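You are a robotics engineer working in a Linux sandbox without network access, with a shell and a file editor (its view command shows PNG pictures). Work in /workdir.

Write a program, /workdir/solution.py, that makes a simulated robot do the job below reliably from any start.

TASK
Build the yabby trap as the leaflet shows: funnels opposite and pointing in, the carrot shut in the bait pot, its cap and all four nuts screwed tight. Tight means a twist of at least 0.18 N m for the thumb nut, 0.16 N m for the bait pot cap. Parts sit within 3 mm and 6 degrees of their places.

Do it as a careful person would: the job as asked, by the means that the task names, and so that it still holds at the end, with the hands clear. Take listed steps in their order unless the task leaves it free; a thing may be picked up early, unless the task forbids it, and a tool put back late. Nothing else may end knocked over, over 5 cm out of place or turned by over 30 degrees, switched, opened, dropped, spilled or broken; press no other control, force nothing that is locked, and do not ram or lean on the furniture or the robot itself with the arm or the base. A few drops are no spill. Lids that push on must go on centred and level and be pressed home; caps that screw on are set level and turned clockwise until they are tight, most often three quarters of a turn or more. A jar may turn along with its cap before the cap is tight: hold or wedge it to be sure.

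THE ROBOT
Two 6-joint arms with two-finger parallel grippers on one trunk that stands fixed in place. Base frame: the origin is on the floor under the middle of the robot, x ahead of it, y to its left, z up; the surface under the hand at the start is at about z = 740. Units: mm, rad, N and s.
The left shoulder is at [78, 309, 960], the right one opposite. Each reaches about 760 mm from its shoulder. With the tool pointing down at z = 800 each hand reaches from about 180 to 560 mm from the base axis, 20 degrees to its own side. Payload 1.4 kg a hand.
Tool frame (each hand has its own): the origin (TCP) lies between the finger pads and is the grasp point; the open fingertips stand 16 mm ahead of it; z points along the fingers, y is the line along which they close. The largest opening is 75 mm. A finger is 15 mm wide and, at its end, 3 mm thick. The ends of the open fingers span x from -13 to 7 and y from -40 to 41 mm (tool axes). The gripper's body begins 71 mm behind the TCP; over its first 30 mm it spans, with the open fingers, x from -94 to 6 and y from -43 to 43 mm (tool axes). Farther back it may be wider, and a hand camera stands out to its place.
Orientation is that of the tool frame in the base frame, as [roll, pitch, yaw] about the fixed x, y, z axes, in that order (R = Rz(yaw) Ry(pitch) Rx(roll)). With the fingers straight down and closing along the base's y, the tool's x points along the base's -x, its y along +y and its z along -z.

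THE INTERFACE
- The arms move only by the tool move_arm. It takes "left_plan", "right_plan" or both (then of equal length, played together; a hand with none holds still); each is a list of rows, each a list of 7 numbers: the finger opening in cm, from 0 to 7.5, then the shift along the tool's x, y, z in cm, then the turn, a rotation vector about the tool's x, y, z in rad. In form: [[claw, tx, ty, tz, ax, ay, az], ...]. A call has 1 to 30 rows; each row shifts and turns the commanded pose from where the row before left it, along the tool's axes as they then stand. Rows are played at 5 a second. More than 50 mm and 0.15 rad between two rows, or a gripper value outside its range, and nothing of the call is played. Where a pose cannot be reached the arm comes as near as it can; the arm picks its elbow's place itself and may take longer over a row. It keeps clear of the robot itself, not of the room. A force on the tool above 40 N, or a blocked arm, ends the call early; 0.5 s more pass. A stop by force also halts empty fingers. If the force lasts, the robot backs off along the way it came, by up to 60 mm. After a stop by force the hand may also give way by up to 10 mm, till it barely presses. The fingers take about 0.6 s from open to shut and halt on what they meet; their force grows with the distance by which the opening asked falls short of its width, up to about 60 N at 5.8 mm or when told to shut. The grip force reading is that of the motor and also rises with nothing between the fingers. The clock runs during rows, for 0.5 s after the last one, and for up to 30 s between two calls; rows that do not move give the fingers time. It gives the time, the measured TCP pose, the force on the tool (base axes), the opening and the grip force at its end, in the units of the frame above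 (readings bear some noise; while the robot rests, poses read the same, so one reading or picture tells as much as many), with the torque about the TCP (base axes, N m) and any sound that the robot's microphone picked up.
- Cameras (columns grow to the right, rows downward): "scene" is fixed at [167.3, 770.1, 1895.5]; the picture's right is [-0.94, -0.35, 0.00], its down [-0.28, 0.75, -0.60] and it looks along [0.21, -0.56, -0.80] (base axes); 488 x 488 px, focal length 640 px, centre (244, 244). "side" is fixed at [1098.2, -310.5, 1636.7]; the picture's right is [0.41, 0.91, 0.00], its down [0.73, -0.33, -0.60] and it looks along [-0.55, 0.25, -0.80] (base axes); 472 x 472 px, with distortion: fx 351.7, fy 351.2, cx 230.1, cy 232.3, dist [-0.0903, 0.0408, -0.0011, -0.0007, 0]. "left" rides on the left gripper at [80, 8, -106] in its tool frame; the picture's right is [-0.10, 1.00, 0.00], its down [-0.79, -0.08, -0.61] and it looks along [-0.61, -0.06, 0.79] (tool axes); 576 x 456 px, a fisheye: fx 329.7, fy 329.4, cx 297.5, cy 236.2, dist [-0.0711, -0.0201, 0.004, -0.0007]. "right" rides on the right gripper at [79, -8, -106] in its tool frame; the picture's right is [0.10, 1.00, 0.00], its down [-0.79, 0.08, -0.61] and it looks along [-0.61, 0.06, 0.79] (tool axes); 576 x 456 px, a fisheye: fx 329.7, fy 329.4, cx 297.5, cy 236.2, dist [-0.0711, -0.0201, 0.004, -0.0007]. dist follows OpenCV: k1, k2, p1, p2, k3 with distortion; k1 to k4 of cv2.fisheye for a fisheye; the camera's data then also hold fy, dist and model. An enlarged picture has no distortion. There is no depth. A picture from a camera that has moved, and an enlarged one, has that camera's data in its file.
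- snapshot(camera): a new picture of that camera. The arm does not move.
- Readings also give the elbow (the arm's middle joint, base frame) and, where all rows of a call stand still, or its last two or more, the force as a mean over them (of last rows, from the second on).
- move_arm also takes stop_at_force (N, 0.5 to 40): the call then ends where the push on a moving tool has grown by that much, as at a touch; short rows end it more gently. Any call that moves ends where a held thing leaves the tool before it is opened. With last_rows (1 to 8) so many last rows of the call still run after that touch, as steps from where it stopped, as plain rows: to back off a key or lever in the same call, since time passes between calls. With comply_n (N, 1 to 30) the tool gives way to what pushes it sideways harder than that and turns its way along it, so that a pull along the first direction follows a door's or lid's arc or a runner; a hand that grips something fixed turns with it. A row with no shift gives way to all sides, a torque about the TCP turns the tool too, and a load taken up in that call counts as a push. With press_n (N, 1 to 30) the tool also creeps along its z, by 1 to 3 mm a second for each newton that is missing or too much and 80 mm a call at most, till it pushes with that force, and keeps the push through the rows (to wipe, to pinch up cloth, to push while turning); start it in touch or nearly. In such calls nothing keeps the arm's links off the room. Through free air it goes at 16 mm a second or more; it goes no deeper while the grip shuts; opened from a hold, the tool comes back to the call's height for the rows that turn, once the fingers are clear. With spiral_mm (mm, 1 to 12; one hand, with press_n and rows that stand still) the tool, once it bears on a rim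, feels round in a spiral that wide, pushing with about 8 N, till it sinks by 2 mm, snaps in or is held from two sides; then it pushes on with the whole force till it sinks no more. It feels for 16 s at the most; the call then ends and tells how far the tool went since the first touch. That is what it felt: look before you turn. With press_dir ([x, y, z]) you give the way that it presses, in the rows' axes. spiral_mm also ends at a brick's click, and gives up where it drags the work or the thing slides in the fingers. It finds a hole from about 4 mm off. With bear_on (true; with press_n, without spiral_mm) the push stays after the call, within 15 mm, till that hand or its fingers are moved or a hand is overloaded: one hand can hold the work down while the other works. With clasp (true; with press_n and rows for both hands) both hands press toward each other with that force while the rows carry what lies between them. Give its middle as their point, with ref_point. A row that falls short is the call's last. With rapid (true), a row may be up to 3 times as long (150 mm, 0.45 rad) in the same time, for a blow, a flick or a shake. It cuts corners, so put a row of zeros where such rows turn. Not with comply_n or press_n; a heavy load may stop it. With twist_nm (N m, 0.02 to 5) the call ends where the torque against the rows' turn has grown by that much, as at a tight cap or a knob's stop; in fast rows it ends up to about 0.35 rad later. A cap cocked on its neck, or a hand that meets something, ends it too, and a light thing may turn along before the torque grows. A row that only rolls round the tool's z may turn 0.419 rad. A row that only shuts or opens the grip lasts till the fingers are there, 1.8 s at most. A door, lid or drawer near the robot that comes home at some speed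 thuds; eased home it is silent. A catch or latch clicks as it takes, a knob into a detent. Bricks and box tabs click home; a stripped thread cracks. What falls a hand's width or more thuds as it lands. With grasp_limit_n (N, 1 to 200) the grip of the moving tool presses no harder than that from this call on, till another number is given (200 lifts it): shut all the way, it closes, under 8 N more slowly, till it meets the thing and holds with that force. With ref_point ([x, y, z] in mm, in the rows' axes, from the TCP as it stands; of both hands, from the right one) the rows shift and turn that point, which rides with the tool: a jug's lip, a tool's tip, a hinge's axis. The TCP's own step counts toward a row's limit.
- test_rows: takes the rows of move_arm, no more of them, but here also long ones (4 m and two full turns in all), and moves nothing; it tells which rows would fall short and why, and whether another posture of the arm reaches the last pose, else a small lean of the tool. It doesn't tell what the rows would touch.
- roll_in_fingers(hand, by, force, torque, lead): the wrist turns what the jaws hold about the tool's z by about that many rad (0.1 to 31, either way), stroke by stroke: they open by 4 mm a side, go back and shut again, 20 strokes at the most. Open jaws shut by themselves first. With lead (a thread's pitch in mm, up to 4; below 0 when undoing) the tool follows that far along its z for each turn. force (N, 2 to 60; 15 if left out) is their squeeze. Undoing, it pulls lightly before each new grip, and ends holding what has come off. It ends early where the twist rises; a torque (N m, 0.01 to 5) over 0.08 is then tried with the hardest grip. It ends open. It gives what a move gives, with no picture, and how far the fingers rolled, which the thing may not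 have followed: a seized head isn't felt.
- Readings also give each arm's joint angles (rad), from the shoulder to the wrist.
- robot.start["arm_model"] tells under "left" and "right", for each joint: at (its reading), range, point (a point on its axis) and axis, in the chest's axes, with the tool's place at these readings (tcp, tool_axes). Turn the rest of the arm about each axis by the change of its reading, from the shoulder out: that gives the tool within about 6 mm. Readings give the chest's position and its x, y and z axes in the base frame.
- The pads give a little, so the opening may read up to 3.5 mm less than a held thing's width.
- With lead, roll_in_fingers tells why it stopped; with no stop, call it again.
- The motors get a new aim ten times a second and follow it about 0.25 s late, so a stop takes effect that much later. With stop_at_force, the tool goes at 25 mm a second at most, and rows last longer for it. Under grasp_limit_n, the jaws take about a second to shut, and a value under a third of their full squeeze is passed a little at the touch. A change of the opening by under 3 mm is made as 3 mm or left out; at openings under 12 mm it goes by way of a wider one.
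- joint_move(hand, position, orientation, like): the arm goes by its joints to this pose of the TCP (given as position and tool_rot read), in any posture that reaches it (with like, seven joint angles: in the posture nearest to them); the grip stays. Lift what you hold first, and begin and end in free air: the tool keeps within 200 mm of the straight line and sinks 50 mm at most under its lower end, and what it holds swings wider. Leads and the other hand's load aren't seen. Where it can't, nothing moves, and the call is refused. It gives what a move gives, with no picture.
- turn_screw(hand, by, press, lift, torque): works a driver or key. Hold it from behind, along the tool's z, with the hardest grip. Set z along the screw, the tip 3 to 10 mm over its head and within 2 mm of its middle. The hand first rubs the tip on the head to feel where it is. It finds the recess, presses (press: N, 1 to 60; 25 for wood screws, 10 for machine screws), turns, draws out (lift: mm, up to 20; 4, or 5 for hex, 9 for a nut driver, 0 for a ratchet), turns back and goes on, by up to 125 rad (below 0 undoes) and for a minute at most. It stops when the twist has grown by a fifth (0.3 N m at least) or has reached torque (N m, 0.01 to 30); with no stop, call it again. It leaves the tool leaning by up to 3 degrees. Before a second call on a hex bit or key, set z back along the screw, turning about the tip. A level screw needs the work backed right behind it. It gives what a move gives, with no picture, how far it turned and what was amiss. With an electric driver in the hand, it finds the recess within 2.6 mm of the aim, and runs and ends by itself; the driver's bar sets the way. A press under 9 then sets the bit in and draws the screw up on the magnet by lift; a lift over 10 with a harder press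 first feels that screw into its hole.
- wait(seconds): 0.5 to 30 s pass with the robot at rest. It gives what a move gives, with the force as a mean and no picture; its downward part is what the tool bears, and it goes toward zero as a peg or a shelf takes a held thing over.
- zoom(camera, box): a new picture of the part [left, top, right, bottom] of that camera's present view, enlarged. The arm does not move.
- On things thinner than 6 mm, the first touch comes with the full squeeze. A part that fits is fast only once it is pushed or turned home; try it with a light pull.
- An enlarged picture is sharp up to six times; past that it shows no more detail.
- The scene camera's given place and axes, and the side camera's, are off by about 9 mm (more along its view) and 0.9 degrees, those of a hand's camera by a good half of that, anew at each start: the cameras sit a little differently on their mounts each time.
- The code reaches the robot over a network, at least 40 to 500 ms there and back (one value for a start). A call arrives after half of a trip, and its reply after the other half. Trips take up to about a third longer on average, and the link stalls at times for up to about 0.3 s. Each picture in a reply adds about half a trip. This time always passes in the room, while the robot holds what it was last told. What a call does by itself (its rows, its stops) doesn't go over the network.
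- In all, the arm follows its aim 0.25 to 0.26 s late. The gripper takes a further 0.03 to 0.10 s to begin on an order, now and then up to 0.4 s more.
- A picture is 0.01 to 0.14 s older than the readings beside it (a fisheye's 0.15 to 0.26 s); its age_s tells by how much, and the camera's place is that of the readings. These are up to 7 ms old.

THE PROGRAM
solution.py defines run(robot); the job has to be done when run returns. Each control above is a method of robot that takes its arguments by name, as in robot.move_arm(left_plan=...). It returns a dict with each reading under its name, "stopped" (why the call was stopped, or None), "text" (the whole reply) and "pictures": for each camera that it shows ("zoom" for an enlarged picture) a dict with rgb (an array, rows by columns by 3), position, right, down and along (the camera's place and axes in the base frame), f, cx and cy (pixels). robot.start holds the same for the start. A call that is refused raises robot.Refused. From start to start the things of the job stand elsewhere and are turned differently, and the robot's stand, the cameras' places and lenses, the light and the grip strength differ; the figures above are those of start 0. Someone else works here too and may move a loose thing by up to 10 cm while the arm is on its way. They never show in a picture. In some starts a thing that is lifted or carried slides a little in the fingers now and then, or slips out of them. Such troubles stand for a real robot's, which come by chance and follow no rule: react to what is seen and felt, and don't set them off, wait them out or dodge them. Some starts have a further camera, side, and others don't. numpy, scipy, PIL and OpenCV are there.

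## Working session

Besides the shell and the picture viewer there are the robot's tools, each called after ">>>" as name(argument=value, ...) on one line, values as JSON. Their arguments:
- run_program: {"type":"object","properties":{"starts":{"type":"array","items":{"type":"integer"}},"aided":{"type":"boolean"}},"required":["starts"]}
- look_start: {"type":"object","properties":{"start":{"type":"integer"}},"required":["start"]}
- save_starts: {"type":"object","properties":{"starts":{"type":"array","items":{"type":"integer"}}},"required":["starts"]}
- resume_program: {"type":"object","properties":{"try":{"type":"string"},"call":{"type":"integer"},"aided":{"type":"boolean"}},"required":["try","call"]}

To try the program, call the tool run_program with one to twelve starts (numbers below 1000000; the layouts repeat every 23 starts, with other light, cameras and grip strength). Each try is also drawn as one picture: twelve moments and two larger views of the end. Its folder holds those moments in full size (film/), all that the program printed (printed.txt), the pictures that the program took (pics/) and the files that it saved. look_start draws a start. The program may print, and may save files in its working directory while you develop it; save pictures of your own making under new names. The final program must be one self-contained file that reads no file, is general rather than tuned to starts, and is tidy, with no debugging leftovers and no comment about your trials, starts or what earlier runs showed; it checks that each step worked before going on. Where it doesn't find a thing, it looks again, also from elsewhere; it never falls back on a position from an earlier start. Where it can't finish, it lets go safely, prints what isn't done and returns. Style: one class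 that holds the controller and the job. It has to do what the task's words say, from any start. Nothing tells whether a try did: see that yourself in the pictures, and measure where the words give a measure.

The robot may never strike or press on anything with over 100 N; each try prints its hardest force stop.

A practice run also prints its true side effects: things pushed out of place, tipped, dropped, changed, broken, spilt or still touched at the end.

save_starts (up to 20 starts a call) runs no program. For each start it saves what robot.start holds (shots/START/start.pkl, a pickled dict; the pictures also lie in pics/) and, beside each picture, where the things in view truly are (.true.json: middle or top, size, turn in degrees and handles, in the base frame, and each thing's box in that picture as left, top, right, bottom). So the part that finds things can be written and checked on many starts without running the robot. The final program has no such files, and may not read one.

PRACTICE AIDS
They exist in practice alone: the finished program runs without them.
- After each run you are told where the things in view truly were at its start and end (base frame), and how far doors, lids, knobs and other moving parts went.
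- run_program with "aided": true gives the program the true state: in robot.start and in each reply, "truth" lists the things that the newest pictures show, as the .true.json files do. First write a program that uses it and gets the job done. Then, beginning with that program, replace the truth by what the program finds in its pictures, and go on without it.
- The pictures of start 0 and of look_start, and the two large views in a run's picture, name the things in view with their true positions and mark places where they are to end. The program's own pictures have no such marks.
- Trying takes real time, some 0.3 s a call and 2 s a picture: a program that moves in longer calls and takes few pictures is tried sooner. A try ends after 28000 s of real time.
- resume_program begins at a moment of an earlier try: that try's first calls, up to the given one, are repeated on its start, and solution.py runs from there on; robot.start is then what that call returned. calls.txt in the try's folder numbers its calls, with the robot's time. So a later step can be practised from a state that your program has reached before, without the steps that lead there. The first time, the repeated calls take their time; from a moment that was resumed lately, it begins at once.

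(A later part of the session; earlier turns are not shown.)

View /workdir/v/z.png

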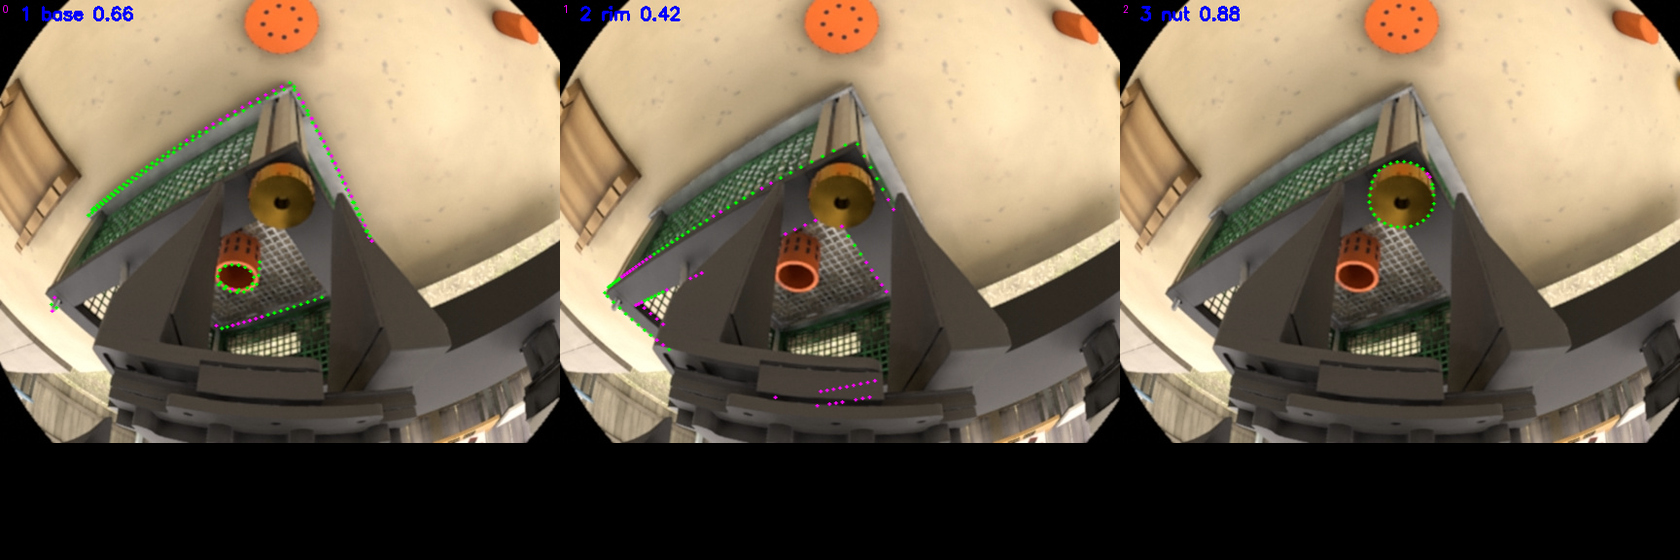

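```bash
cd /workdir; ls; wc -l src/*.py tools/*.py; cat src/a_geometry.py
```

```text
pics
runs
shots
solution.py
src
start0
tools
v
   442 src/a_geometry.py
   211 src/b_vision.py
   385 src/c_core.py
   318 src/d_handle.py
    25 tools/bf1.py
    53 tools/bun.py
    52 tools/cal0.py
    40 tools/cal1.py
    26 tools/cal2.py
    26 tools/cal3.py
    99 tools/dev.py
    42 tools/edge0.py
    14 tools/env.py
    66 tools/exp.py
    12 tools/f1.py
    48 tools/f2.py
     8 tools/grid.py
    51 tools/kfit.py
    52 tools/kin.py
    18 tools/m1.py
    58 tools/mock0.py
    13 tools/mosaic.py
    12 tools/refit.py
    26 tools/replay9.py
    10 tools/t1.py
    11 tools/t2.py
  1356 tools/trap.py
    14 tools/v1.py
     6 tools/vf.py
  3494 total
"""Builds the yabby trap with two soft arms and the cameras on their hands.

One Kalman filter holds the errors of both arms, the mounts of the cameras and the place of
every part; it is fed by fitting edge models of the parts to pictures.  The base is drawn into
the reach of both arms.  Each part is then picked, measured in the hand, felt into its seat and
checked in a picture.  Lengths are in mm, angles in rad, forces in N.
"""
import itertools
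import math
from types import SimpleNamespace

import cv2
import numpy as np
from scipy.sparse.csgraph import dijkstra

PI = math.pi
TABLE = 740.0


# ------------------------------------------------------------------ rigid motions

def spin(axis, angle):
    """Pose(s) turned about the x (0), y (1) or z (2) axis."""
    angle = np.asarray(angle, float)
    pose = np.tile(np.eye(4), angle.shape + (1, 1))
    i, j = (axis + 1) % 3, (axis + 2) % 3
    pose[..., i, i] = pose[..., j, j] = np.cos(angle)
    pose[..., j, i] = np.sin(angle)
    pose[..., i, j] = -np.sin(angle)
    return pose


def shift(x=0.0, y=0.0, z=0.0):
    """Pose(s) shifted along the axes."""
    x, y, z = np.broadcast_arrays(x, y, z)
    pose = np.tile(np.eye(4), x.shape + (1, 1))
    pose[..., 0, 3], pose[..., 1, 3], pose[..., 2, 3] = x, y, z
    return pose


def inverse(pose):
    return np.linalg.inv(pose)


def motion(vector):
    """The pose of a rotation vector and a shift."""
    pose = shift(*vector[3:])
    pose[:3, :3] = cv2.Rodrigues(np.array(vector[:3], float))[0]
    return pose


def twist(pose):
    """The rotation vector and the shift of a pose."""
    turn = pose[:3, :3]
    axis = np.array([turn[2, 1] - turn[1, 2], turn[0, 2] - turn[2, 0], turn[1, 0] - turn[0, 1]]) / 2
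    sine = np.linalg.norm(axis)
    angle = math.atan2(sine, (np.trace(turn) - 1) / 2)
    axis = axis * angle / max(sine, 1e-12) if angle < 3 else cv2.Rodrigues(turn)[0].ravel()
    return np.r_[axis, pose[:3, 3]]


def adjoint(pose):
    """Carries a twist from a body's own axes into those that its pose is given in."""
    turn = pose[:3, :3]
    return np.block([[turn, np.zeros((3, 3))], [np.cross(pose[:3, 3], turn.T).T, turn]])


def carry(pose, points):
    """Points given in a body's axes, in the axes that its pose(s) is given in."""
    return np.asarray(points, float) @ np.swapaxes(pose[..., :3, :3], -1, -2) + pose[..., None, :3, 3]


def heading(pose):
    return math.atan2(pose[1, 0], pose[0, 0])


def wrap(angle, period=2 * PI):
    return (angle + period / 2) % period - period / 2


def length(vectors):
    return np.sqrt((np.asarray(vectors) ** 2).sum(-1))


def on_table(x, y, yaw=0.0):
    return shift(x, y, TABLE) @ spin(2, yaw)


def between(start, goal, steps):
    """Poses on the straight way to a goal."""
    turn, way = twist(inverse(start) @ goal)[:3], goal[:3, 3] - start[:3, 3]
    return np.array([shift(*(way * part)) @ start @ motion(np.r_[turn * part, 0, 0, 0])
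                     for part in np.arange(1, steps + 1) / steps])


# ------------------------------------------------------------------ the arms

SIDE = {"left": 1, "right": -1}
OTHER = {"left": "right", "right": "left"}
DOWN = spin(1, PI)
UPPER_ARM, FOREARM, FOREARM_BEND = 264.0, math.hypot(245, 60), math.atan2(60, 245)
FLANGE_TO_TOOL = np.array([44.0, 0.0, 166.3])
LOWEST = np.array([-2.583, -1.536, FOREARM_BEND + 0.15, -1.536, 0.035, -2.059])
HIGHEST = np.array([3.019, 2.059, 3.054, 1.536, 3.107, 2.059])
STIFFNESS = np.array([80.0, 80.0, 80.0, 10.0, 10.0, 10.0]) * 1000
FRICTION_LAG = np.array([5.0, 10.5, 5.0, 5.0, 6.0, 5.5]) / 1000
LEVERS = np.array([450, 450, 350, 220, 170, 110])
PLAY = 0.0011
# Typical values and spreads of a joint's offset, play, flex by torque, and backlash by way and by load.
JOINT_ERRORS = np.array([[0] * 6, [0] * 6, [0, 0.7, 1, 6, 3, 0], [-2.3, -0.5, -0.3, 0, -0.7, -0.4],
                         [0, 0, 0, 1, 0.7, 0]]) / 1000
JOINT_SPREADS = np.array([[16] * 6, [PLAY * 1000] * 6, [0.01, 0.7, 1, 4, 4, 0.01], [1.2] + [0.5] * 5,
                          [0.01, 0.01, 0.01, 1, 1, 0.01]]) / 1000
LINK_WEIGHTS = ((1, (0, 0, 130), 15.0), (2, (-50, 0, 120), 10.0), (3, (0, 0, 40), 4.5),
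                (4, (0, 0, 20), 4.0), (5, (0, 0, 70), 7.5))


def links(hand, joints):
    """Poses of the six links and of the tool."""
    side, q = SIDE[hand], np.moveaxis(np.asarray(joints, float), -1, 0)
    steps = (shift(60, 300 * side, 960) @ spin(2, -side * q[0]), shift(20) @ spin(1, q[1]),
             shift(z=UPPER_ARM) @ spin(1, q[2]), shift(-60, 0, 245) @ spin(1, q[3]),
             shift(z=74) @ spin(0, side * (PI / 2 - q[4])), spin(2, -side * q[5]), shift(*FLANGE_TO_TOOL))
    return list(itertools.accumulate(steps, np.matmul))


def solve(hand, tool):
    """Joint angles for tool pose(s), and how far they stay inside their limits."""
    side, turn = SIDE[hand], tool[..., :3, :3]
    wrist = tool[..., :3, 3] - turn @ FLANGE_TO_TOOL - [60, 300 * side, 960]
    bearing = np.arctan2(wrist[..., 1], wrist[..., 0])
    local = spin(2, -bearing)[..., :3, :3] @ turn
    pitch = wrap(np.arctan2(local[..., 0, 2], local[..., 2, 2]) - 2.5) + 2.5
    lean = -np.arcsin(np.clip(local[..., 1, 2], -1, 1))
    rest = (spin(0, -lean) @ spin(1, -pitch))[..., :3, :3] @ local
    roll = np.arctan2(rest[..., 1, 0], rest[..., 0, 0])
    out = length(wrist[..., :2]) - 20 - 74 * np.sin(pitch)
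    up = wrist[..., 2] - 74 * np.cos(pitch)
    cosine = (out ** 2 + up ** 2 - UPPER_ARM ** 2 - FOREARM ** 2) / (2 * UPPER_ARM * FOREARM)
    bend = np.arccos(np.clip(cosine, -1, 1))
    shoulder = np.arctan2(out, up) - np.arctan2(FOREARM * np.sin(bend), UPPER_ARM + FOREARM * np.cos(bend))
    elbow = bend + FOREARM_BEND
    joints = np.stack([-side * bearing, shoulder, elbow, pitch - shoulder - elbow,
                       PI / 2 - side * lean, -side * roll], -1)
    return joints, np.minimum(joints - LOWEST, HIGHEST - joints).min(-1)


def joint_twists(hand, frames):
    """Column by column, the twist that each joint gives to the tool, in the room's axes."""
    side = SIDE[hand]
    axes = np.stack([sign * frame[..., :3, k] for frame, k, sign in
                     zip(frames, (2, 1, 1, 1, 0, 2), (-side, 1, 1, 1, -side, -side))], -1)
    points = np.stack([frame[..., :3, 3] for frame in frames[:6]], -1)
    return np.concatenate([axes, np.cross(points, axes, axis=-2)], -2)


def point_rates(twists, point):
    """How a point moves with each of the twists (3 rows)."""
    return np.cross(twists[..., :3, :], point[..., None], axis=-2) + twists[..., 3:, :]


def own_weight(hand, frames):
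    """The torque of the arm's weight on each joint, in N m."""
    twists, torque = joint_twists(hand, frames), 0.0
    for link, centre, weight in LINK_WEIGHTS:
        rising = point_rates(twists, carry(frames[link], [centre])[..., 0, :])[..., 2, :]
        torque = torque - weight * rising * (np.arange(6) <= link)
    return torque / 1000


def chain(start, end, radius, spacing=None):
    """Balls (x, y, z, radius) along a line."""
    count = int(length(np.subtract(end, start)) / (spacing or radius)) + 2
    return np.c_[np.linspace(start, end, count), np.full(count, radius)]


FINGER_Z = np.array([14.9, 5.0, -12.0, -25.0, -40.0, -52.0, -62.0])
FINGER_THICKNESS = np.array([1.75, 3.44, 6.34, 11.63, 17.79, 22.43, 22.71])


def finger_balls():
    """Balls that fill the finger on the tool's +y side when the hand is shut."""
    rows = []
    for z, radius, back in ((12.5, 2.2, -8), (8, 2.5, -13), (3, 2.9, -18), (-3, 3.3, -24), (-10, 4, -31),
                            (-18, 5.5, -40), (-28, 8, -53), (-40, 11, -76), (-54, 13, -104)):
        rows.append(chain((8 - radius, radius - 0.6, z), (back + radius, radius - 0.6, z), radius, 2.4 * radius))
    return np.vstack(rows)


FINGER = finger_balls()
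PALM = np.vstack([chain((x, -38, -86), (x, 38, -86), 17, 26) for x in (-10, -33, -56, -79)]
                 + [chain((-44, 0, -115), (-44, 0, -190), 34)])
CAMERA = np.vstack([chain((x, 0, z), (x, 16, z), 8, 17) for x, z in ((88, -108), (95, -117), (86, -124))]
                   + [chain((76, 8, -120), (-10, 0, -133), 8, 16)])
ARM = ((1, chain((0, 0, 60), (0, 0, 264), 48)), (2, chain((-45, 0, 0), (-60, 0, 245), 46)),
       (3, np.array([[-45.0, 0, 74, 42], [0, 0, 74, 40]])))


def hand_balls(hand, gap):
    """Balls that fill a hand, in the tool's axes; the camera's come last."""
    finger = FINGER + [0, gap / 2, 0, 0]
    return np.vstack([finger, finger * [1, -1, 1, 1], PALM, CAMERA * [1, SIDE[hand], 1, 1]])


def rough_hand_balls(hand, gap):
    """A few large balls that hold a hand."""
    return np.array([[0, 0, 4, gap / 2 + 14], [-15, 0, -25, gap / 2 + 24], [-25, 0, -72, gap / 2 + 38],
                     [-75, 0, -72, gap / 2 + 38], [-44, 0, -140, 42], [-44, 0, -190, 40],
                     [88, 8 * SIDE[hand], -116, 22], [50, 0, -125, 20], [15, 0, -130, 20]])


def carry_balls(pose, balls):
    centres = carry(pose, balls[..., :3])
    return np.concatenate([centres, np.broadcast_to(balls[..., 3:], centres.shape[:-1] + (1,))], -1)


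def arm_balls(hand, joints, tool_balls):
    frames = links(hand, joints)
    return np.concatenate([carry_balls(frames[link], balls) for link, balls in ARM + ((6, tool_balls),)], -2)


# ------------------------------------------------------------------ shapes of the parts

SLABS = np.array([[1, 0, 0], [0, 1, 0], [0, 0, 1], [0.7071, 0.7071, 0], [0.7071, -0.7071, 0]])
ROD_SPAN, ROD_TOP, POST_HEIGHT, WALL_LENGTH, WALL_HEIGHT = 112.0, 142.0, 112.0, 210.0, 105.0
POT_TOP, SOCKET_FLOOR, RIM_THICKNESS, GRIP_HEIGHT = 46.2, 10.0, 6.5, 36.0
QUARTERS = spin(2, np.arange(4) * PI / 2)
CORNERS = QUARTERS @ shift(ROD_SPAN, ROD_SPAN)
SLOTS = QUARTERS @ shift(0, -ROD_SPAN, 16)


def block(low, high, pose=np.eye(4)):
    """A solid: its pose, and its half widths across the five SLABS."""
    half = np.subtract(high, low) / 2
    return pose @ shift(*np.add(low, half)), np.r_[half, [(half[0] + half[1]) * 0.7071] * 2]


def drum(radius, bottom, top, pose=np.eye(4)):
    return pose @ shift(z=(bottom + top) / 2), np.array([radius, radius, (top - bottom) / 2, radius, radius])


def circle(radius, count=24):
    angles = np.arange(count) * 2 * PI / count
    return np.c_[np.cos(angles), np.sin(angles)] * radius * (1 + (PI / count) ** 2 / 3)


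def rectangle(half_x, half_y=None):
    return np.array([[1, 1], [-1, 1], [-1, -1], [1, -1]]) * [half_x, half_y or half_x]


def prism(outline, bottom, top, pose=np.eye(4), creases="", parts="tbv"):
    """Edges of a prism whose outline has the material on its left.

    An edge is five rows: its two ends, the normals of its two faces, and whether it also shows
    between two lit faces.  The letters name the top, the bottom and the upright edges.
    """
    edges, count = [], len(outline)
    along = np.roll(outline, -1, 0) - outline
    normals = np.c_[along[:, 1], -along[:, 0], np.zeros(count)] / length(along)[:, None]
    for i in range(count):
        here, there = outline[i], outline[(i + 1) % count]
        for part, start, end, face in (("t", (*here, top), (*there, top), (0, 0, 1)),
                                       ("b", (*here, bottom), (*there, bottom), (0, 0, -1)),
                                       ("v", (*here, bottom), (*here, top), normals[i - 1])):
            hollow = part == "v" and np.cross(normals[i - 1], normals[i])[2] < 0
            if part in parts and not hollow:
                edges.append([*carry(pose, [start, end]), pose[:3, :3] @ normals[i], pose[:3, :3] @ face,
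                              [part in creases] * 3])
    return edges


def shape(edges, solids, colour=None, weight=0.0, leading=((0, 0, 0),)):
    """The model of a part: edges to see it by, solids and balls that fill it, and the points that enter first."""
    balls = []
    for pose, half in solids:
        radius = min(max(half[:3].min(), 7.0), 14.0)
        axes = [np.linspace(-span, span, int(span / radius + 1.9)) for span in np.maximum(half[:3] - radius, 0)]
        centres = carry(pose, list(itertools.product(*axes)))
        balls.append(np.c_[centres, np.full(len(centres), radius)])
    return SimpleNamespace(edges=np.array(edges, float), solids=solids, colour=colour, weight=weight,
                           leading=np.array(leading, float),
                           balls=np.vstack(balls) if balls else np.zeros((0, 4)))


def base_shape():
    edges = (prism(rectangle(127), 0, 16, creases="t") + prism(rectangle(100)[::-1], 6, 16, creases="t", parts="t")
             + prism(circle(21.6), 22, POT_TOP, parts="tv")
             + prism(circle(17.6)[::-1], 6, POT_TOP, creases="t", parts="t"))
    solids = [drum(21.6, 0, POT_TOP), block((-100, -100, 0), (100, 100, 6))]
    for quarter, corner in zip(QUARTERS, CORNERS):
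        edges += prism(circle(3, 12), 22, ROD_TOP - 1, corner, parts="v")
        edges += prism(circle(2, 8), 0, ROD_TOP, corner, creases="t", parts="t")
        solids += [block((100, -127, 0), (127, 127, 16), quarter), drum(3, 16, ROD_TOP, corner)]
    return shape(edges, solids)


def post_shape():
    face = [(11, -2.5, 0), (6, -2.5, 0), (6, 2.5, 0), (11, 2.5, 0), (11, 11, 0)]
    outline = carry(QUARTERS, face).reshape(-1, 3)[:, :2]
    edges = (prism(outline, 0, POST_HEIGHT, creases="tb")
             + prism(rectangle(3.5)[::-1], 0, POST_HEIGHT, creases="tb", parts="tb"))
    return shape(edges, [block((-11, -11, 0), (11, 11, POST_HEIGHT))], weight=1.0)


def wall_shape(funnel):
    solids = [block((-WALL_LENGTH / 2, -2, 0), (WALL_LENGTH / 2, 2, WALL_HEIGHT))]
    if funnel:
        solids.append(drum(35, 0, 20, shift(z=WALL_HEIGHT / 2) @ spin(0, -PI / 2)))
    return shape(prism(rectangle(WALL_LENGTH / 2, 1.75), 0, WALL_HEIGHT), solids, "green", 0.5,
                 [(end * WALL_LENGTH / 2, 0, 0) for end in (-1, 1)])


def rim_shape():
    along_x = shift(z=GRIP_HEIGHT) @ spin(1, PI / 2)
    edges = prism(rectangle(125), 0, RIM_THICKNESS) + prism(rectangle(99)[::-1], 0, RIM_THICKNESS)
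    solids = [drum(13, -28, 28, along_x), drum(3, -108, 108, along_x)]
    for quarter in QUARTERS:
        solids.append(block((99, -125, 0), (125, 125, RIM_THICKNESS), quarter))
    solids += [drum(4, RIM_THICKNESS, GRIP_HEIGHT, shift(x)) for x in (-109, 109)]
    return shape(edges, solids, "black", 2.0, CORNERS[:, :3, 3])


def lathe(profile, pose=np.eye(4), count=36):
    """Outline edges of a convex body turned from (radius, height) pairs that rise."""
    profile = np.array([(0, profile[0][1]), *profile, (0, profile[-1][1])], float)
    slope = np.diff(profile, axis=0)
    normals = np.c_[slope[:, 1], np.zeros(len(slope)), -slope[:, 0]] / length(slope)[:, None]
    corners = np.c_[profile[:, 0] * (1 + (PI / count) ** 2 / 3), np.zeros(len(profile)), profile[:, 1]]
    edges, none = [], np.zeros(3)
    for k in range(count):
        before, here, middle, there = pose @ spin(2, (k + np.array([-0.5, 0, 0.5, 1])) * 2 * PI / count)
        points, faces = carry(here, corners), normals @ middle[:3, :3].T
        for i in range(1, len(profile) - 1):
            edges.append([points[i], carry(there, corners)[i], faces[i - 1], faces[i], none])
            if i < len(profile) - 2:
                edges.append([points[i], points[i + 1], before[:3, :3] @ normals[i], faces[i], none])
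    return edges


def round_shape(profile, colour, weight):
    radius, height = np.max(profile, 0)
    return shape(lathe(profile), [drum(radius, 0, height)], colour, weight)


def fingers_shape(gap):
    """The outlines of the two fingers as the hand's own camera sees them."""
    edges = []
    for side in (-1, 1):
        outer = np.c_[7.87 + (16 - FINGER_Z) * 0.011, gap / 2 + FINGER_THICKNESS, FINGER_Z]
        inner = np.array([[-50, gap / 2 + 1.94, -33.2], [-5.36, gap / 2 - 0.81, 14.9], [7.87, gap / 2 - 0.81, 14.9]])
        for line, outward in ((outer, side), (inner, -side)):
            line = line * [1, side, 1]
            edges += [[start, end, (-1, outward * 0.01, 1), (1, 0, -1), (1, 1, 1)] for start, end in zip(line, line[1:])]
    return shape(edges, [])


SHAPES = {"base": base_shape(), "post": post_shape(), "mesh wall": wall_shape(False),
          "funnel wall": wall_shape(True), "rim": rim_shape(), "nut": round_shape(((13.1, 2.4), (13.1, 12.4)), "brass", 0.4),
          "cap": round_shape(((25.9, 0), (25.9, 22.7), (24.2, 24.4)), "orange", 0.2),
          "carrot": round_shape(((13.0, 0), (14.6, 9.4), (14.5, 47.5), (13.6, 48.6)), "orange", 0.3),
          "fingers": fingers_shape(75)}
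ROUND = ("nut", "cap", "carrot")
PAD = np.array([[1.0, 0.0, 9.0]])
BACK_OFF = 60.0
TIGHT = 380.0


def grasps(points, yaws, tilts, best_tilt, leans=(0.0,)):
    """Tool poses in a part's axes that put the pads on one of the points (x, z, cost), and their costs."""
    rows = np.array([(*point, yaw, tilt, lean) for point in points for yaw in yaws for tilt in tilts for lean in leans])
    x, z, cost, yaw, tilt, lean = rows.T
    poses = spin(2, yaw) @ shift(x, 0, z) @ spin(0, lean) @ spin(1, -tilt) @ DOWN @ shift(*-PAD[0])
    return poses, cost + 2 * (tilt - best_tilt) ** 2 + 2 * lean ** 2


def hold(grasp_set, width, opening, lift, squeeze=200):
    """A way to hold a part: the grasps, the fingers' gap on it and before it, and how far it is first lifted."""
    return SimpleNamespace(grasps=grasp_set[0], costs=grasp_set[1], width=width, opening=opening, lift=lift,
                           squeeze=squeeze)


ALL_ROUND, BOTH_WAYS = np.arange(24) * PI / 12, (0, PI)
TILTS = np.radians([0, 10, 20, 30, 37, 44, 50])
WALL_PINCH = WALL_HEIGHT - 9
WALL_HOLD = hold(grasps([(x, WALL_PINCH, abs(x) / 80) for x in (0, -25, 25, -50)], BOTH_WAYS, TILTS[:6], 0.35), 3, 26, 45)
HOLDS = {"nut": hold(grasps([(0, 9.5, 0)], ALL_ROUND, TILTS, 0), 25, 48, 35),
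         "upright nut": hold(grasps([(0, 9.5, 0)], ALL_ROUND, [0], 0), 25, 48, 35),
         "cap": hold(grasps([(0, 17, 0)], ALL_ROUND, TILTS, 0), 51, 75, 35),
         "upright cap": hold(grasps([(0, 17, 0)], ALL_ROUND, [0], 0), 51, 75, 35),
         "carrot": hold(grasps([(0, 46, 0)], ALL_ROUND, TILTS, 0), 29, 54, 35, 20),
         "post": hold(grasps([(0, 80, 0), (0, 95, 0.2), (0, 105, 0.5)], ALL_ROUND[::6], np.r_[TILTS, 0.98, 1.08], 0.45),
                      22, 48, 30),
         "mesh wall": WALL_HOLD, "funnel wall": WALL_HOLD,
         "give wall": hold(grasps([(-70, WALL_PINCH, 0)], BOTH_WAYS, TILTS[4:5], 0), 3, 26, 45),
         "take wall": hold(grasps([(-50, WALL_PINCH, 0)], BOTH_WAYS, TILTS[5:6], 0), 3, 30, 0),
         "rim": hold(grasps([(x, GRIP_HEIGHT, abs(x) / 60) for x in (0, -10)], BOTH_WAYS, TILTS[:6], 0.2,
                            np.radians(np.arange(-50, 51, 10))), 25, 48, 30),
         "wire": hold(grasps([(x, GRIP_HEIGHT - 1, 0) for x in (-60, -80)], BOTH_WAYS, TILTS, 0.5), 5, 34, 0),
         "base": hold(grasps([(0, 36, 0)], ALL_ROUND, TILTS, 0.5), 43, 75, 0)}
SHELF = (block((-70, -440, 770), (160, 440, 862)), drum(45, 860, 1900))


def room_between(solids, balls, far=45.0):
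    """The least room, up to a far limit, between the solids and the balls (last two axes)."""
    flat = balls.reshape(-1, 4)
    room = np.full(len(flat), far)
    for pose, half in solids:
        extent = np.abs(pose[:3, :3]) @ half[:3] + far
        near = np.flatnonzero(flat[:, 2] - flat[:, 3] < pose[2, 3] + extent[2])
        for axis in (1, 0):
            near = near[np.abs(flat[near, axis] - pose[axis, 3]) - flat[near, 3] < extent[axis]]
        if len(near):
            beyond = np.abs((flat[near, :3] - pose[:3, 3]) @ (pose[:3, :3] @ SLABS.T)) - half
            distance = np.maximum(length(np.maximum(beyond[:, :3], 0)), beyond.max(1))
            room[near] = np.minimum(room[near], distance - flat[near, 3])
    return room.reshape(balls.shape[:-1]).min(-1)


def room_to_balls(others, balls):
    """The least room between two sets of balls; the second may have further leading axes."""
    square = ((balls[..., :3] ** 2).sum(-1)[..., None] - 2 * balls[..., :3] @ others[:, :3].T
              + (others[:, :3] ** 2).sum(-1))
    return (np.sqrt(np.maximum(square, 0)) - others[:, 3] - balls[..., 3:]).min((-1, -2))


def hidden(points, solids, balls):
    """Which points (camera axes) lie behind the solids or the balls."""
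    distance = length(points)
    rays = points / distance[:, None]
    depth = rays @ balls[:, :3].T
    aside = length(balls[:, :3]) ** 2 - depth ** 2
    covered = ((aside < balls[:, 3] ** 2) & (depth > 0) & (depth < distance[:, None] + balls[:, 3] / 2)).any(1)
    for pose, half in solids:
        normals = pose[:3, :3] @ SLABS.T
        inner = half - 0.4
        if half[3] == half[0]:
            inner = inner * [0.92, 0.92, 1, 0.92, 0.92]
        rate, middle = rays @ normals + 1e-9, pose[:3, 3] @ normals
        first, second = (middle - inner) / rate, (middle + inner) / rate
        enter, leave = np.minimum(first, second).max(1), np.maximum(first, second).min(1)
        covered |= (enter < leave) & (leave > 0) & (enter < distance)
    return covered
```

```bash
cd /workdir; cat src/b_vision.py
```

```text
# ------------------------------------------------------------------ pictures

def camera_pose(picture):
    pose = shift(*picture["position"])
    left, _, right = np.linalg.svd(np.array([picture["right"], picture["down"], picture["along"]]).T)
    pose[:3, :3] = left @ right
    return pose


def project(picture, points):
    """Pixels (column, row) of points given in the camera's axes."""
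    aside = length(points[..., :2]) + 1e-9
    angle = np.arctan2(aside, points[..., 2])
    terms = picture.get("dist")
    if picture.get("model") == "fisheye":
        angle = np.minimum(angle, 1.5)
        radius = angle * np.polyval([*terms[::-1], 1], angle ** 2)
    else:
        radius = np.tan(np.minimum(angle, 1.45))
        if terms is not None:
            square = np.minimum(radius ** 2, 1.2)
            radius = radius * (1 + terms[0] * square + terms[1] * square ** 2)
    focal = [picture["f"], picture.get("fy", picture["f"])]
    return points[..., :2] * (radius / aside)[..., None] * focal + [picture["cx"] - 0.5, picture["cy"] - 0.5]


def in_picture(picture, points, border=3):
    rows, columns = picture["rgb"].shape[:2]
    pixels = project(picture, points)
    inside = (pixels > border).all(-1) & (pixels < [columns - 1 - border, rows - 1 - border]).all(-1)
    return inside & (points[..., 2] > 0.48 * length(points))


def ramp(values, low, high):
    return np.clip((values - low) / (high - low), 0, 1)


def likeness(rgb, colour):
    """From 0 to 1, how much each pixel has the colour."""
    red, green, blue = np.moveaxis(rgb.astype(np.float32) + 6, -1, 0)
    if colour == "green":
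        return ramp((green - red) / (green + red), -0.04, 0.22)
    if colour == "orange":
        return ramp((red - green) / (red + green), 0.08, 0.32)
    if colour == "brass":
        return ramp((green - blue) / (green + blue), 0.14, 0.42)
    return ramp(-np.maximum(np.maximum(red, green), blue), -170, -70)


def features(picture, colour):
    """The channels in which a part's edges are sought."""
    cache = picture.setdefault("features", {})
    if colour not in cache:
        rgb = picture["rgb"].astype(np.float32)
        if colour:
            cache[colour] = (likeness(rgb, colour) * 100)[..., None]
        else:
            red, green, blue = np.moveaxis(rgb, -1, 0)
            cache[colour] = np.dstack([rgb.mean(2), red - blue, green - (red + blue) / 2])
    return cache[colour]


def edge_points(picture, model, pose, scenery, spacing=7.0):
    """Points on the edges of a part (own axes) that show at this pose (camera axes).

    Returned with the edges' directions and a direction that leads out of the part.
    """
    eye = inverse(pose)[:3, 3]
    start, end, first, second, crease = np.moveaxis(model.edges, 1, 0)
    sight = eye - (start + end) / 2
    lit_first, lit_second = (first * sight).sum(1) > 0, (second * sight).sum(1) > 0
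    shown = (lit_first != lit_second) | (lit_first & (crease[:, 0] > 0))
    start, end, outward = start[shown], end[shown], (first + second)[shown]
    span = length(np.diff(project(picture, carry(pose, np.stack([start, end], 1))), axis=1))[:, 0]
    total = np.r_[0, np.cumsum(np.minimum(span, 2500) / spacing)]
    marks = np.arange(0.5, total[-1], 1.0)
    edge = np.searchsorted(total, marks) - 1
    part = (marks - total[edge]) / np.diff(total)[edge]
    along = (end - start)[edge]
    points = start[edge] + along * part[:, None]
    keep = in_picture(picture, carry(pose, points), 5)
    solids = scenery.solids + [(pose @ solid, half) for solid, half in model.solids]
    keep[keep] = ~hidden(carry(pose, points[keep]), solids, scenery.balls)
    return points[keep], (along / length(along)[:, None])[keep], outward[edge][keep]


def edge_pixels(picture, pose, sample):
    """For edge points: pixels, outward normals, rates by a twist of the part, and pixels per mm."""
    points, along, outward = sample
    pixels = project(picture, carry(pose, points))
    by_point = np.stack([project(picture, carry(pose, points + step)) - pixels for step in np.eye(3) * 0.01], -1) * 100
    tangent = np.einsum("nij,nj->ni", by_point, along)
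    normals = tangent[:, ::-1] * [1, -1] / (length(tangent)[:, None] + 1e-9)
    normals *= np.where(np.einsum("ni,nij,nj->n", normals, by_point, outward) < 0, -1, 1)[:, None]
    rates = np.concatenate([np.cross(points[:, None], by_point), by_point], -1)
    return pixels, normals, rates, length(np.einsum("ni,nij->nj", normals, by_point))


def edge_strength(change):
    """From the change of the channels along an outward normal (last axis)."""
    return np.maximum(-change[..., 0], 0) if change.shape[-1] == 1 else length(change)


def nearest_edges(channels, pixels, normals, reach):
    """How far along its normal each point has a likely edge, and that edge's clearness."""
    steps = np.arange(-reach - 2, reach + 3)
    grid = (pixels[:, None, None] + steps[:, None, None] * normals[:, None, None]
            + np.arange(-2, 3)[:, None] * (normals[:, ::-1] * [1, -1])[:, None, None]).astype(np.float32)
    grid = grid.reshape(len(pixels), -1, 2)
    values = cv2.remap(channels, grid[..., 0], grid[..., 1], cv2.INTER_LINEAR, borderMode=cv2.BORDER_REPLICATE)
    values = values.reshape(len(pixels), len(steps), 5, -1).mean(2)
    strength = edge_strength(values[:, 2:] - values[:, :-2]) / 2
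    before, middle, after = strength[:, :-2], strength[:, 1:-1], strength[:, 2:]
    merit = ((middle >= before) & (middle > after) & (middle > 2.5)) * np.minimum(middle, 25) ** 0.7
    merit = merit * np.exp(-2 * (steps[2:-2] / reach) ** 2)
    best = np.arange(len(pixels)), merit.argmax(1)
    bend = np.minimum(before[best] - 2 * middle[best] + after[best], -1e-6)
    offset = best[1] - reach + np.clip((before[best] - after[best]) / bend / 2, -0.5, 0.5)
    return offset, (merit[best] > 0) * np.minimum(middle[best] / 10, 1)


def likely_twists(channels, pixels, normals, rates, spread, count):
    """Searches the spread of a part's pose; gives the best twists and the search's grain in pixels."""
    root = np.linalg.cholesky(spread)
    across = np.einsum("ni,nij->nj", normals, rates) @ root
    sizes = np.linalg.svd(across, compute_uv=False) / math.sqrt(len(pixels))
    grain = 1.5
    while np.prod(np.maximum(1, 3 * sizes / grain)) > 5000:
        grain *= 1.2
    if sizes[0] < 1.0:
        return [np.zeros(6)], grain
    small = cv2.GaussianBlur(channels, (0, 0), max(0.3 * grain, 0.7))
    small = cv2.resize(small, None, fx=1.4 / grain, fy=1.4 / grain, interpolation=cv2.INTER_AREA)
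    small = small.reshape(small.shape[:2] + (-1,))
    down, right = np.gradient(small, axis=(0, 1))
    angles = np.arange(16) * PI / 8
    maps = []
    for angle in angles:
        facing = edge_strength(right * math.cos(angle) + down * math.sin(angle))
        sideways = length(down * math.cos(angle) - right * math.sin(angle))
        clear = np.maximum(facing - sideways, 0)
        maps.append(np.pad(cv2.GaussianBlur(clear / (clear + 8), (0, 0), 0.8), 1))
    maps = np.array(maps)
    chosen = np.arange(len(pixels))[::len(pixels) // 120 + 1]
    bins = np.round(np.arctan2(normals[chosen, 1], normals[chosen, 0]) * 8 / PI).astype(int) % 16
    moves = (rates[chosen] @ root * 1.4 / grain).reshape(-1, 6).T.astype(np.float32)
    origin = ((pixels[chosen] + 0.5) * 1.4 / grain + 1).astype(np.float32)

    def merit(draws):
        cells = (origin + (draws.astype(np.float32) @ moves).reshape(len(draws), -1, 2)).astype(np.int32)
        found = maps[bins, cells[..., 1].clip(0, maps.shape[1] - 1), cells[..., 0].clip(0, maps.shape[2] - 1)]
        return found.mean(1) * np.exp(-0.008 * (draws ** 2).sum(1))

    axes = np.linalg.svd(across, full_matrices=False)[2]
    random = np.random.default_rng(0)
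    widths = 1.4 * (sizes > 0.3 * grain)
    draws = random.normal(size=(int(np.prod(np.maximum(1, 3 * sizes / grain)) * 4) + 200, 6)) * widths @ axes
    scores, best = merit(draws), []
    while len(best) < count and scores.max() > 0.6 * (best[0][1] if best else 0):
        top = draws[scores.argmax()]
        near = top + random.normal(size=(150, 6)) * np.minimum(widths, 0.5 * grain / (sizes + 1e-9)) @ axes
        near = np.vstack([top, near])
        best.append((near[merit(near).argmax()], scores.max()))
        scores[length((draws - top) @ axes.T * sizes) < 2.5 * grain] = -1
    return [root @ draw for draw, _ in best], grain


def refine(picture, model, expected, spread, pose, scenery, grain):
    """Draws a pose onto the picture's edges; the part may look a little stouter or leaner than its model."""
    channels, prior = features(picture, model.colour), np.linalg.inv(spread)
    reaches = [int(reach) for reach in grain * 2.5 * 0.62 ** np.arange(8) if reach > 4] + [4, 3, 3]
    stout = 0.0
    for round_, reach in enumerate(reaches):
        if round_ in (0, len(reaches) - 3):
            sample = edge_points(picture, model, pose, scenery)
            if len(sample[0]) < 8:
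                return None
        pixels, normals, rates, scale = edge_pixels(picture, pose, sample)
        swell = np.hypot(0.55 if model.colour else 0.25, 0.18 * scale)
        offset, clearness = nearest_edges(channels, pixels + normals * (swell * stout)[:, None], normals, reach)
        across = np.einsum("ni,nij->nj", normals, rates)
        noise = np.hypot(max(0.18 * reach, 0.5), 0.12 * scale)
        away, miss, offset = twist(inverse(expected) @ pose), offset / noise, offset + swell * stout
        for soft in (3.0, 1.5, 1.5):
            weight = clearness / noise ** 2 / (1 + (miss / soft) ** 2) ** 2 * min(1, (60 / len(miss)) ** 0.5)
            share = weight * swell / (weight @ swell ** 2 + 1)
            weighted = weight[:, None] * (across - np.outer(swell, share @ across))
            information, pull = weighted.T @ across, weighted.T @ offset
            step = np.linalg.solve(information + prior, pull - prior @ away)
            stout = share @ (offset - across @ step)
            miss = (offset - across @ step - swell * stout) / noise
        seen = pose @ motion(np.linalg.solve(information + prior * 1e-3, pull + prior @ step * 1e-3))
        pose = pose @ motion(step)
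    agrees = clearness * np.exp(-miss ** 2 / 4)
    away = twist(inverse(expected) @ pose)
    return SimpleNamespace(pose=pose, seen=seen, information=information, match=agrees.mean(), points=len(agrees),
                           surprise=math.sqrt(away @ prior @ away + stout ** 2), pixels=pixels, agrees=agrees, stout=stout)


def fit_edges(picture, model, expected, spread, scenery):
    """The pose (camera axes) near the expected one at which a part's edges best match the picture."""
    sample = edge_points(picture, model, expected, scenery)
    if len(sample[0]) < 8:
        return None
    pixels, normals, rates, _ = edge_pixels(picture, expected, sample)
    twists, grain = likely_twists(features(picture, model.colour), pixels, normals, rates, spread, 4)
    fits = [refine(picture, model, expected, spread, expected @ motion(guess), scenery, grain) for guess in twists]
    return max(filter(None, fits), default=None,
               key=lambda fit: fit.match * min(1, fit.points / len(pixels)) ** 0.5 - 0.006 * fit.surprise ** 2)
```

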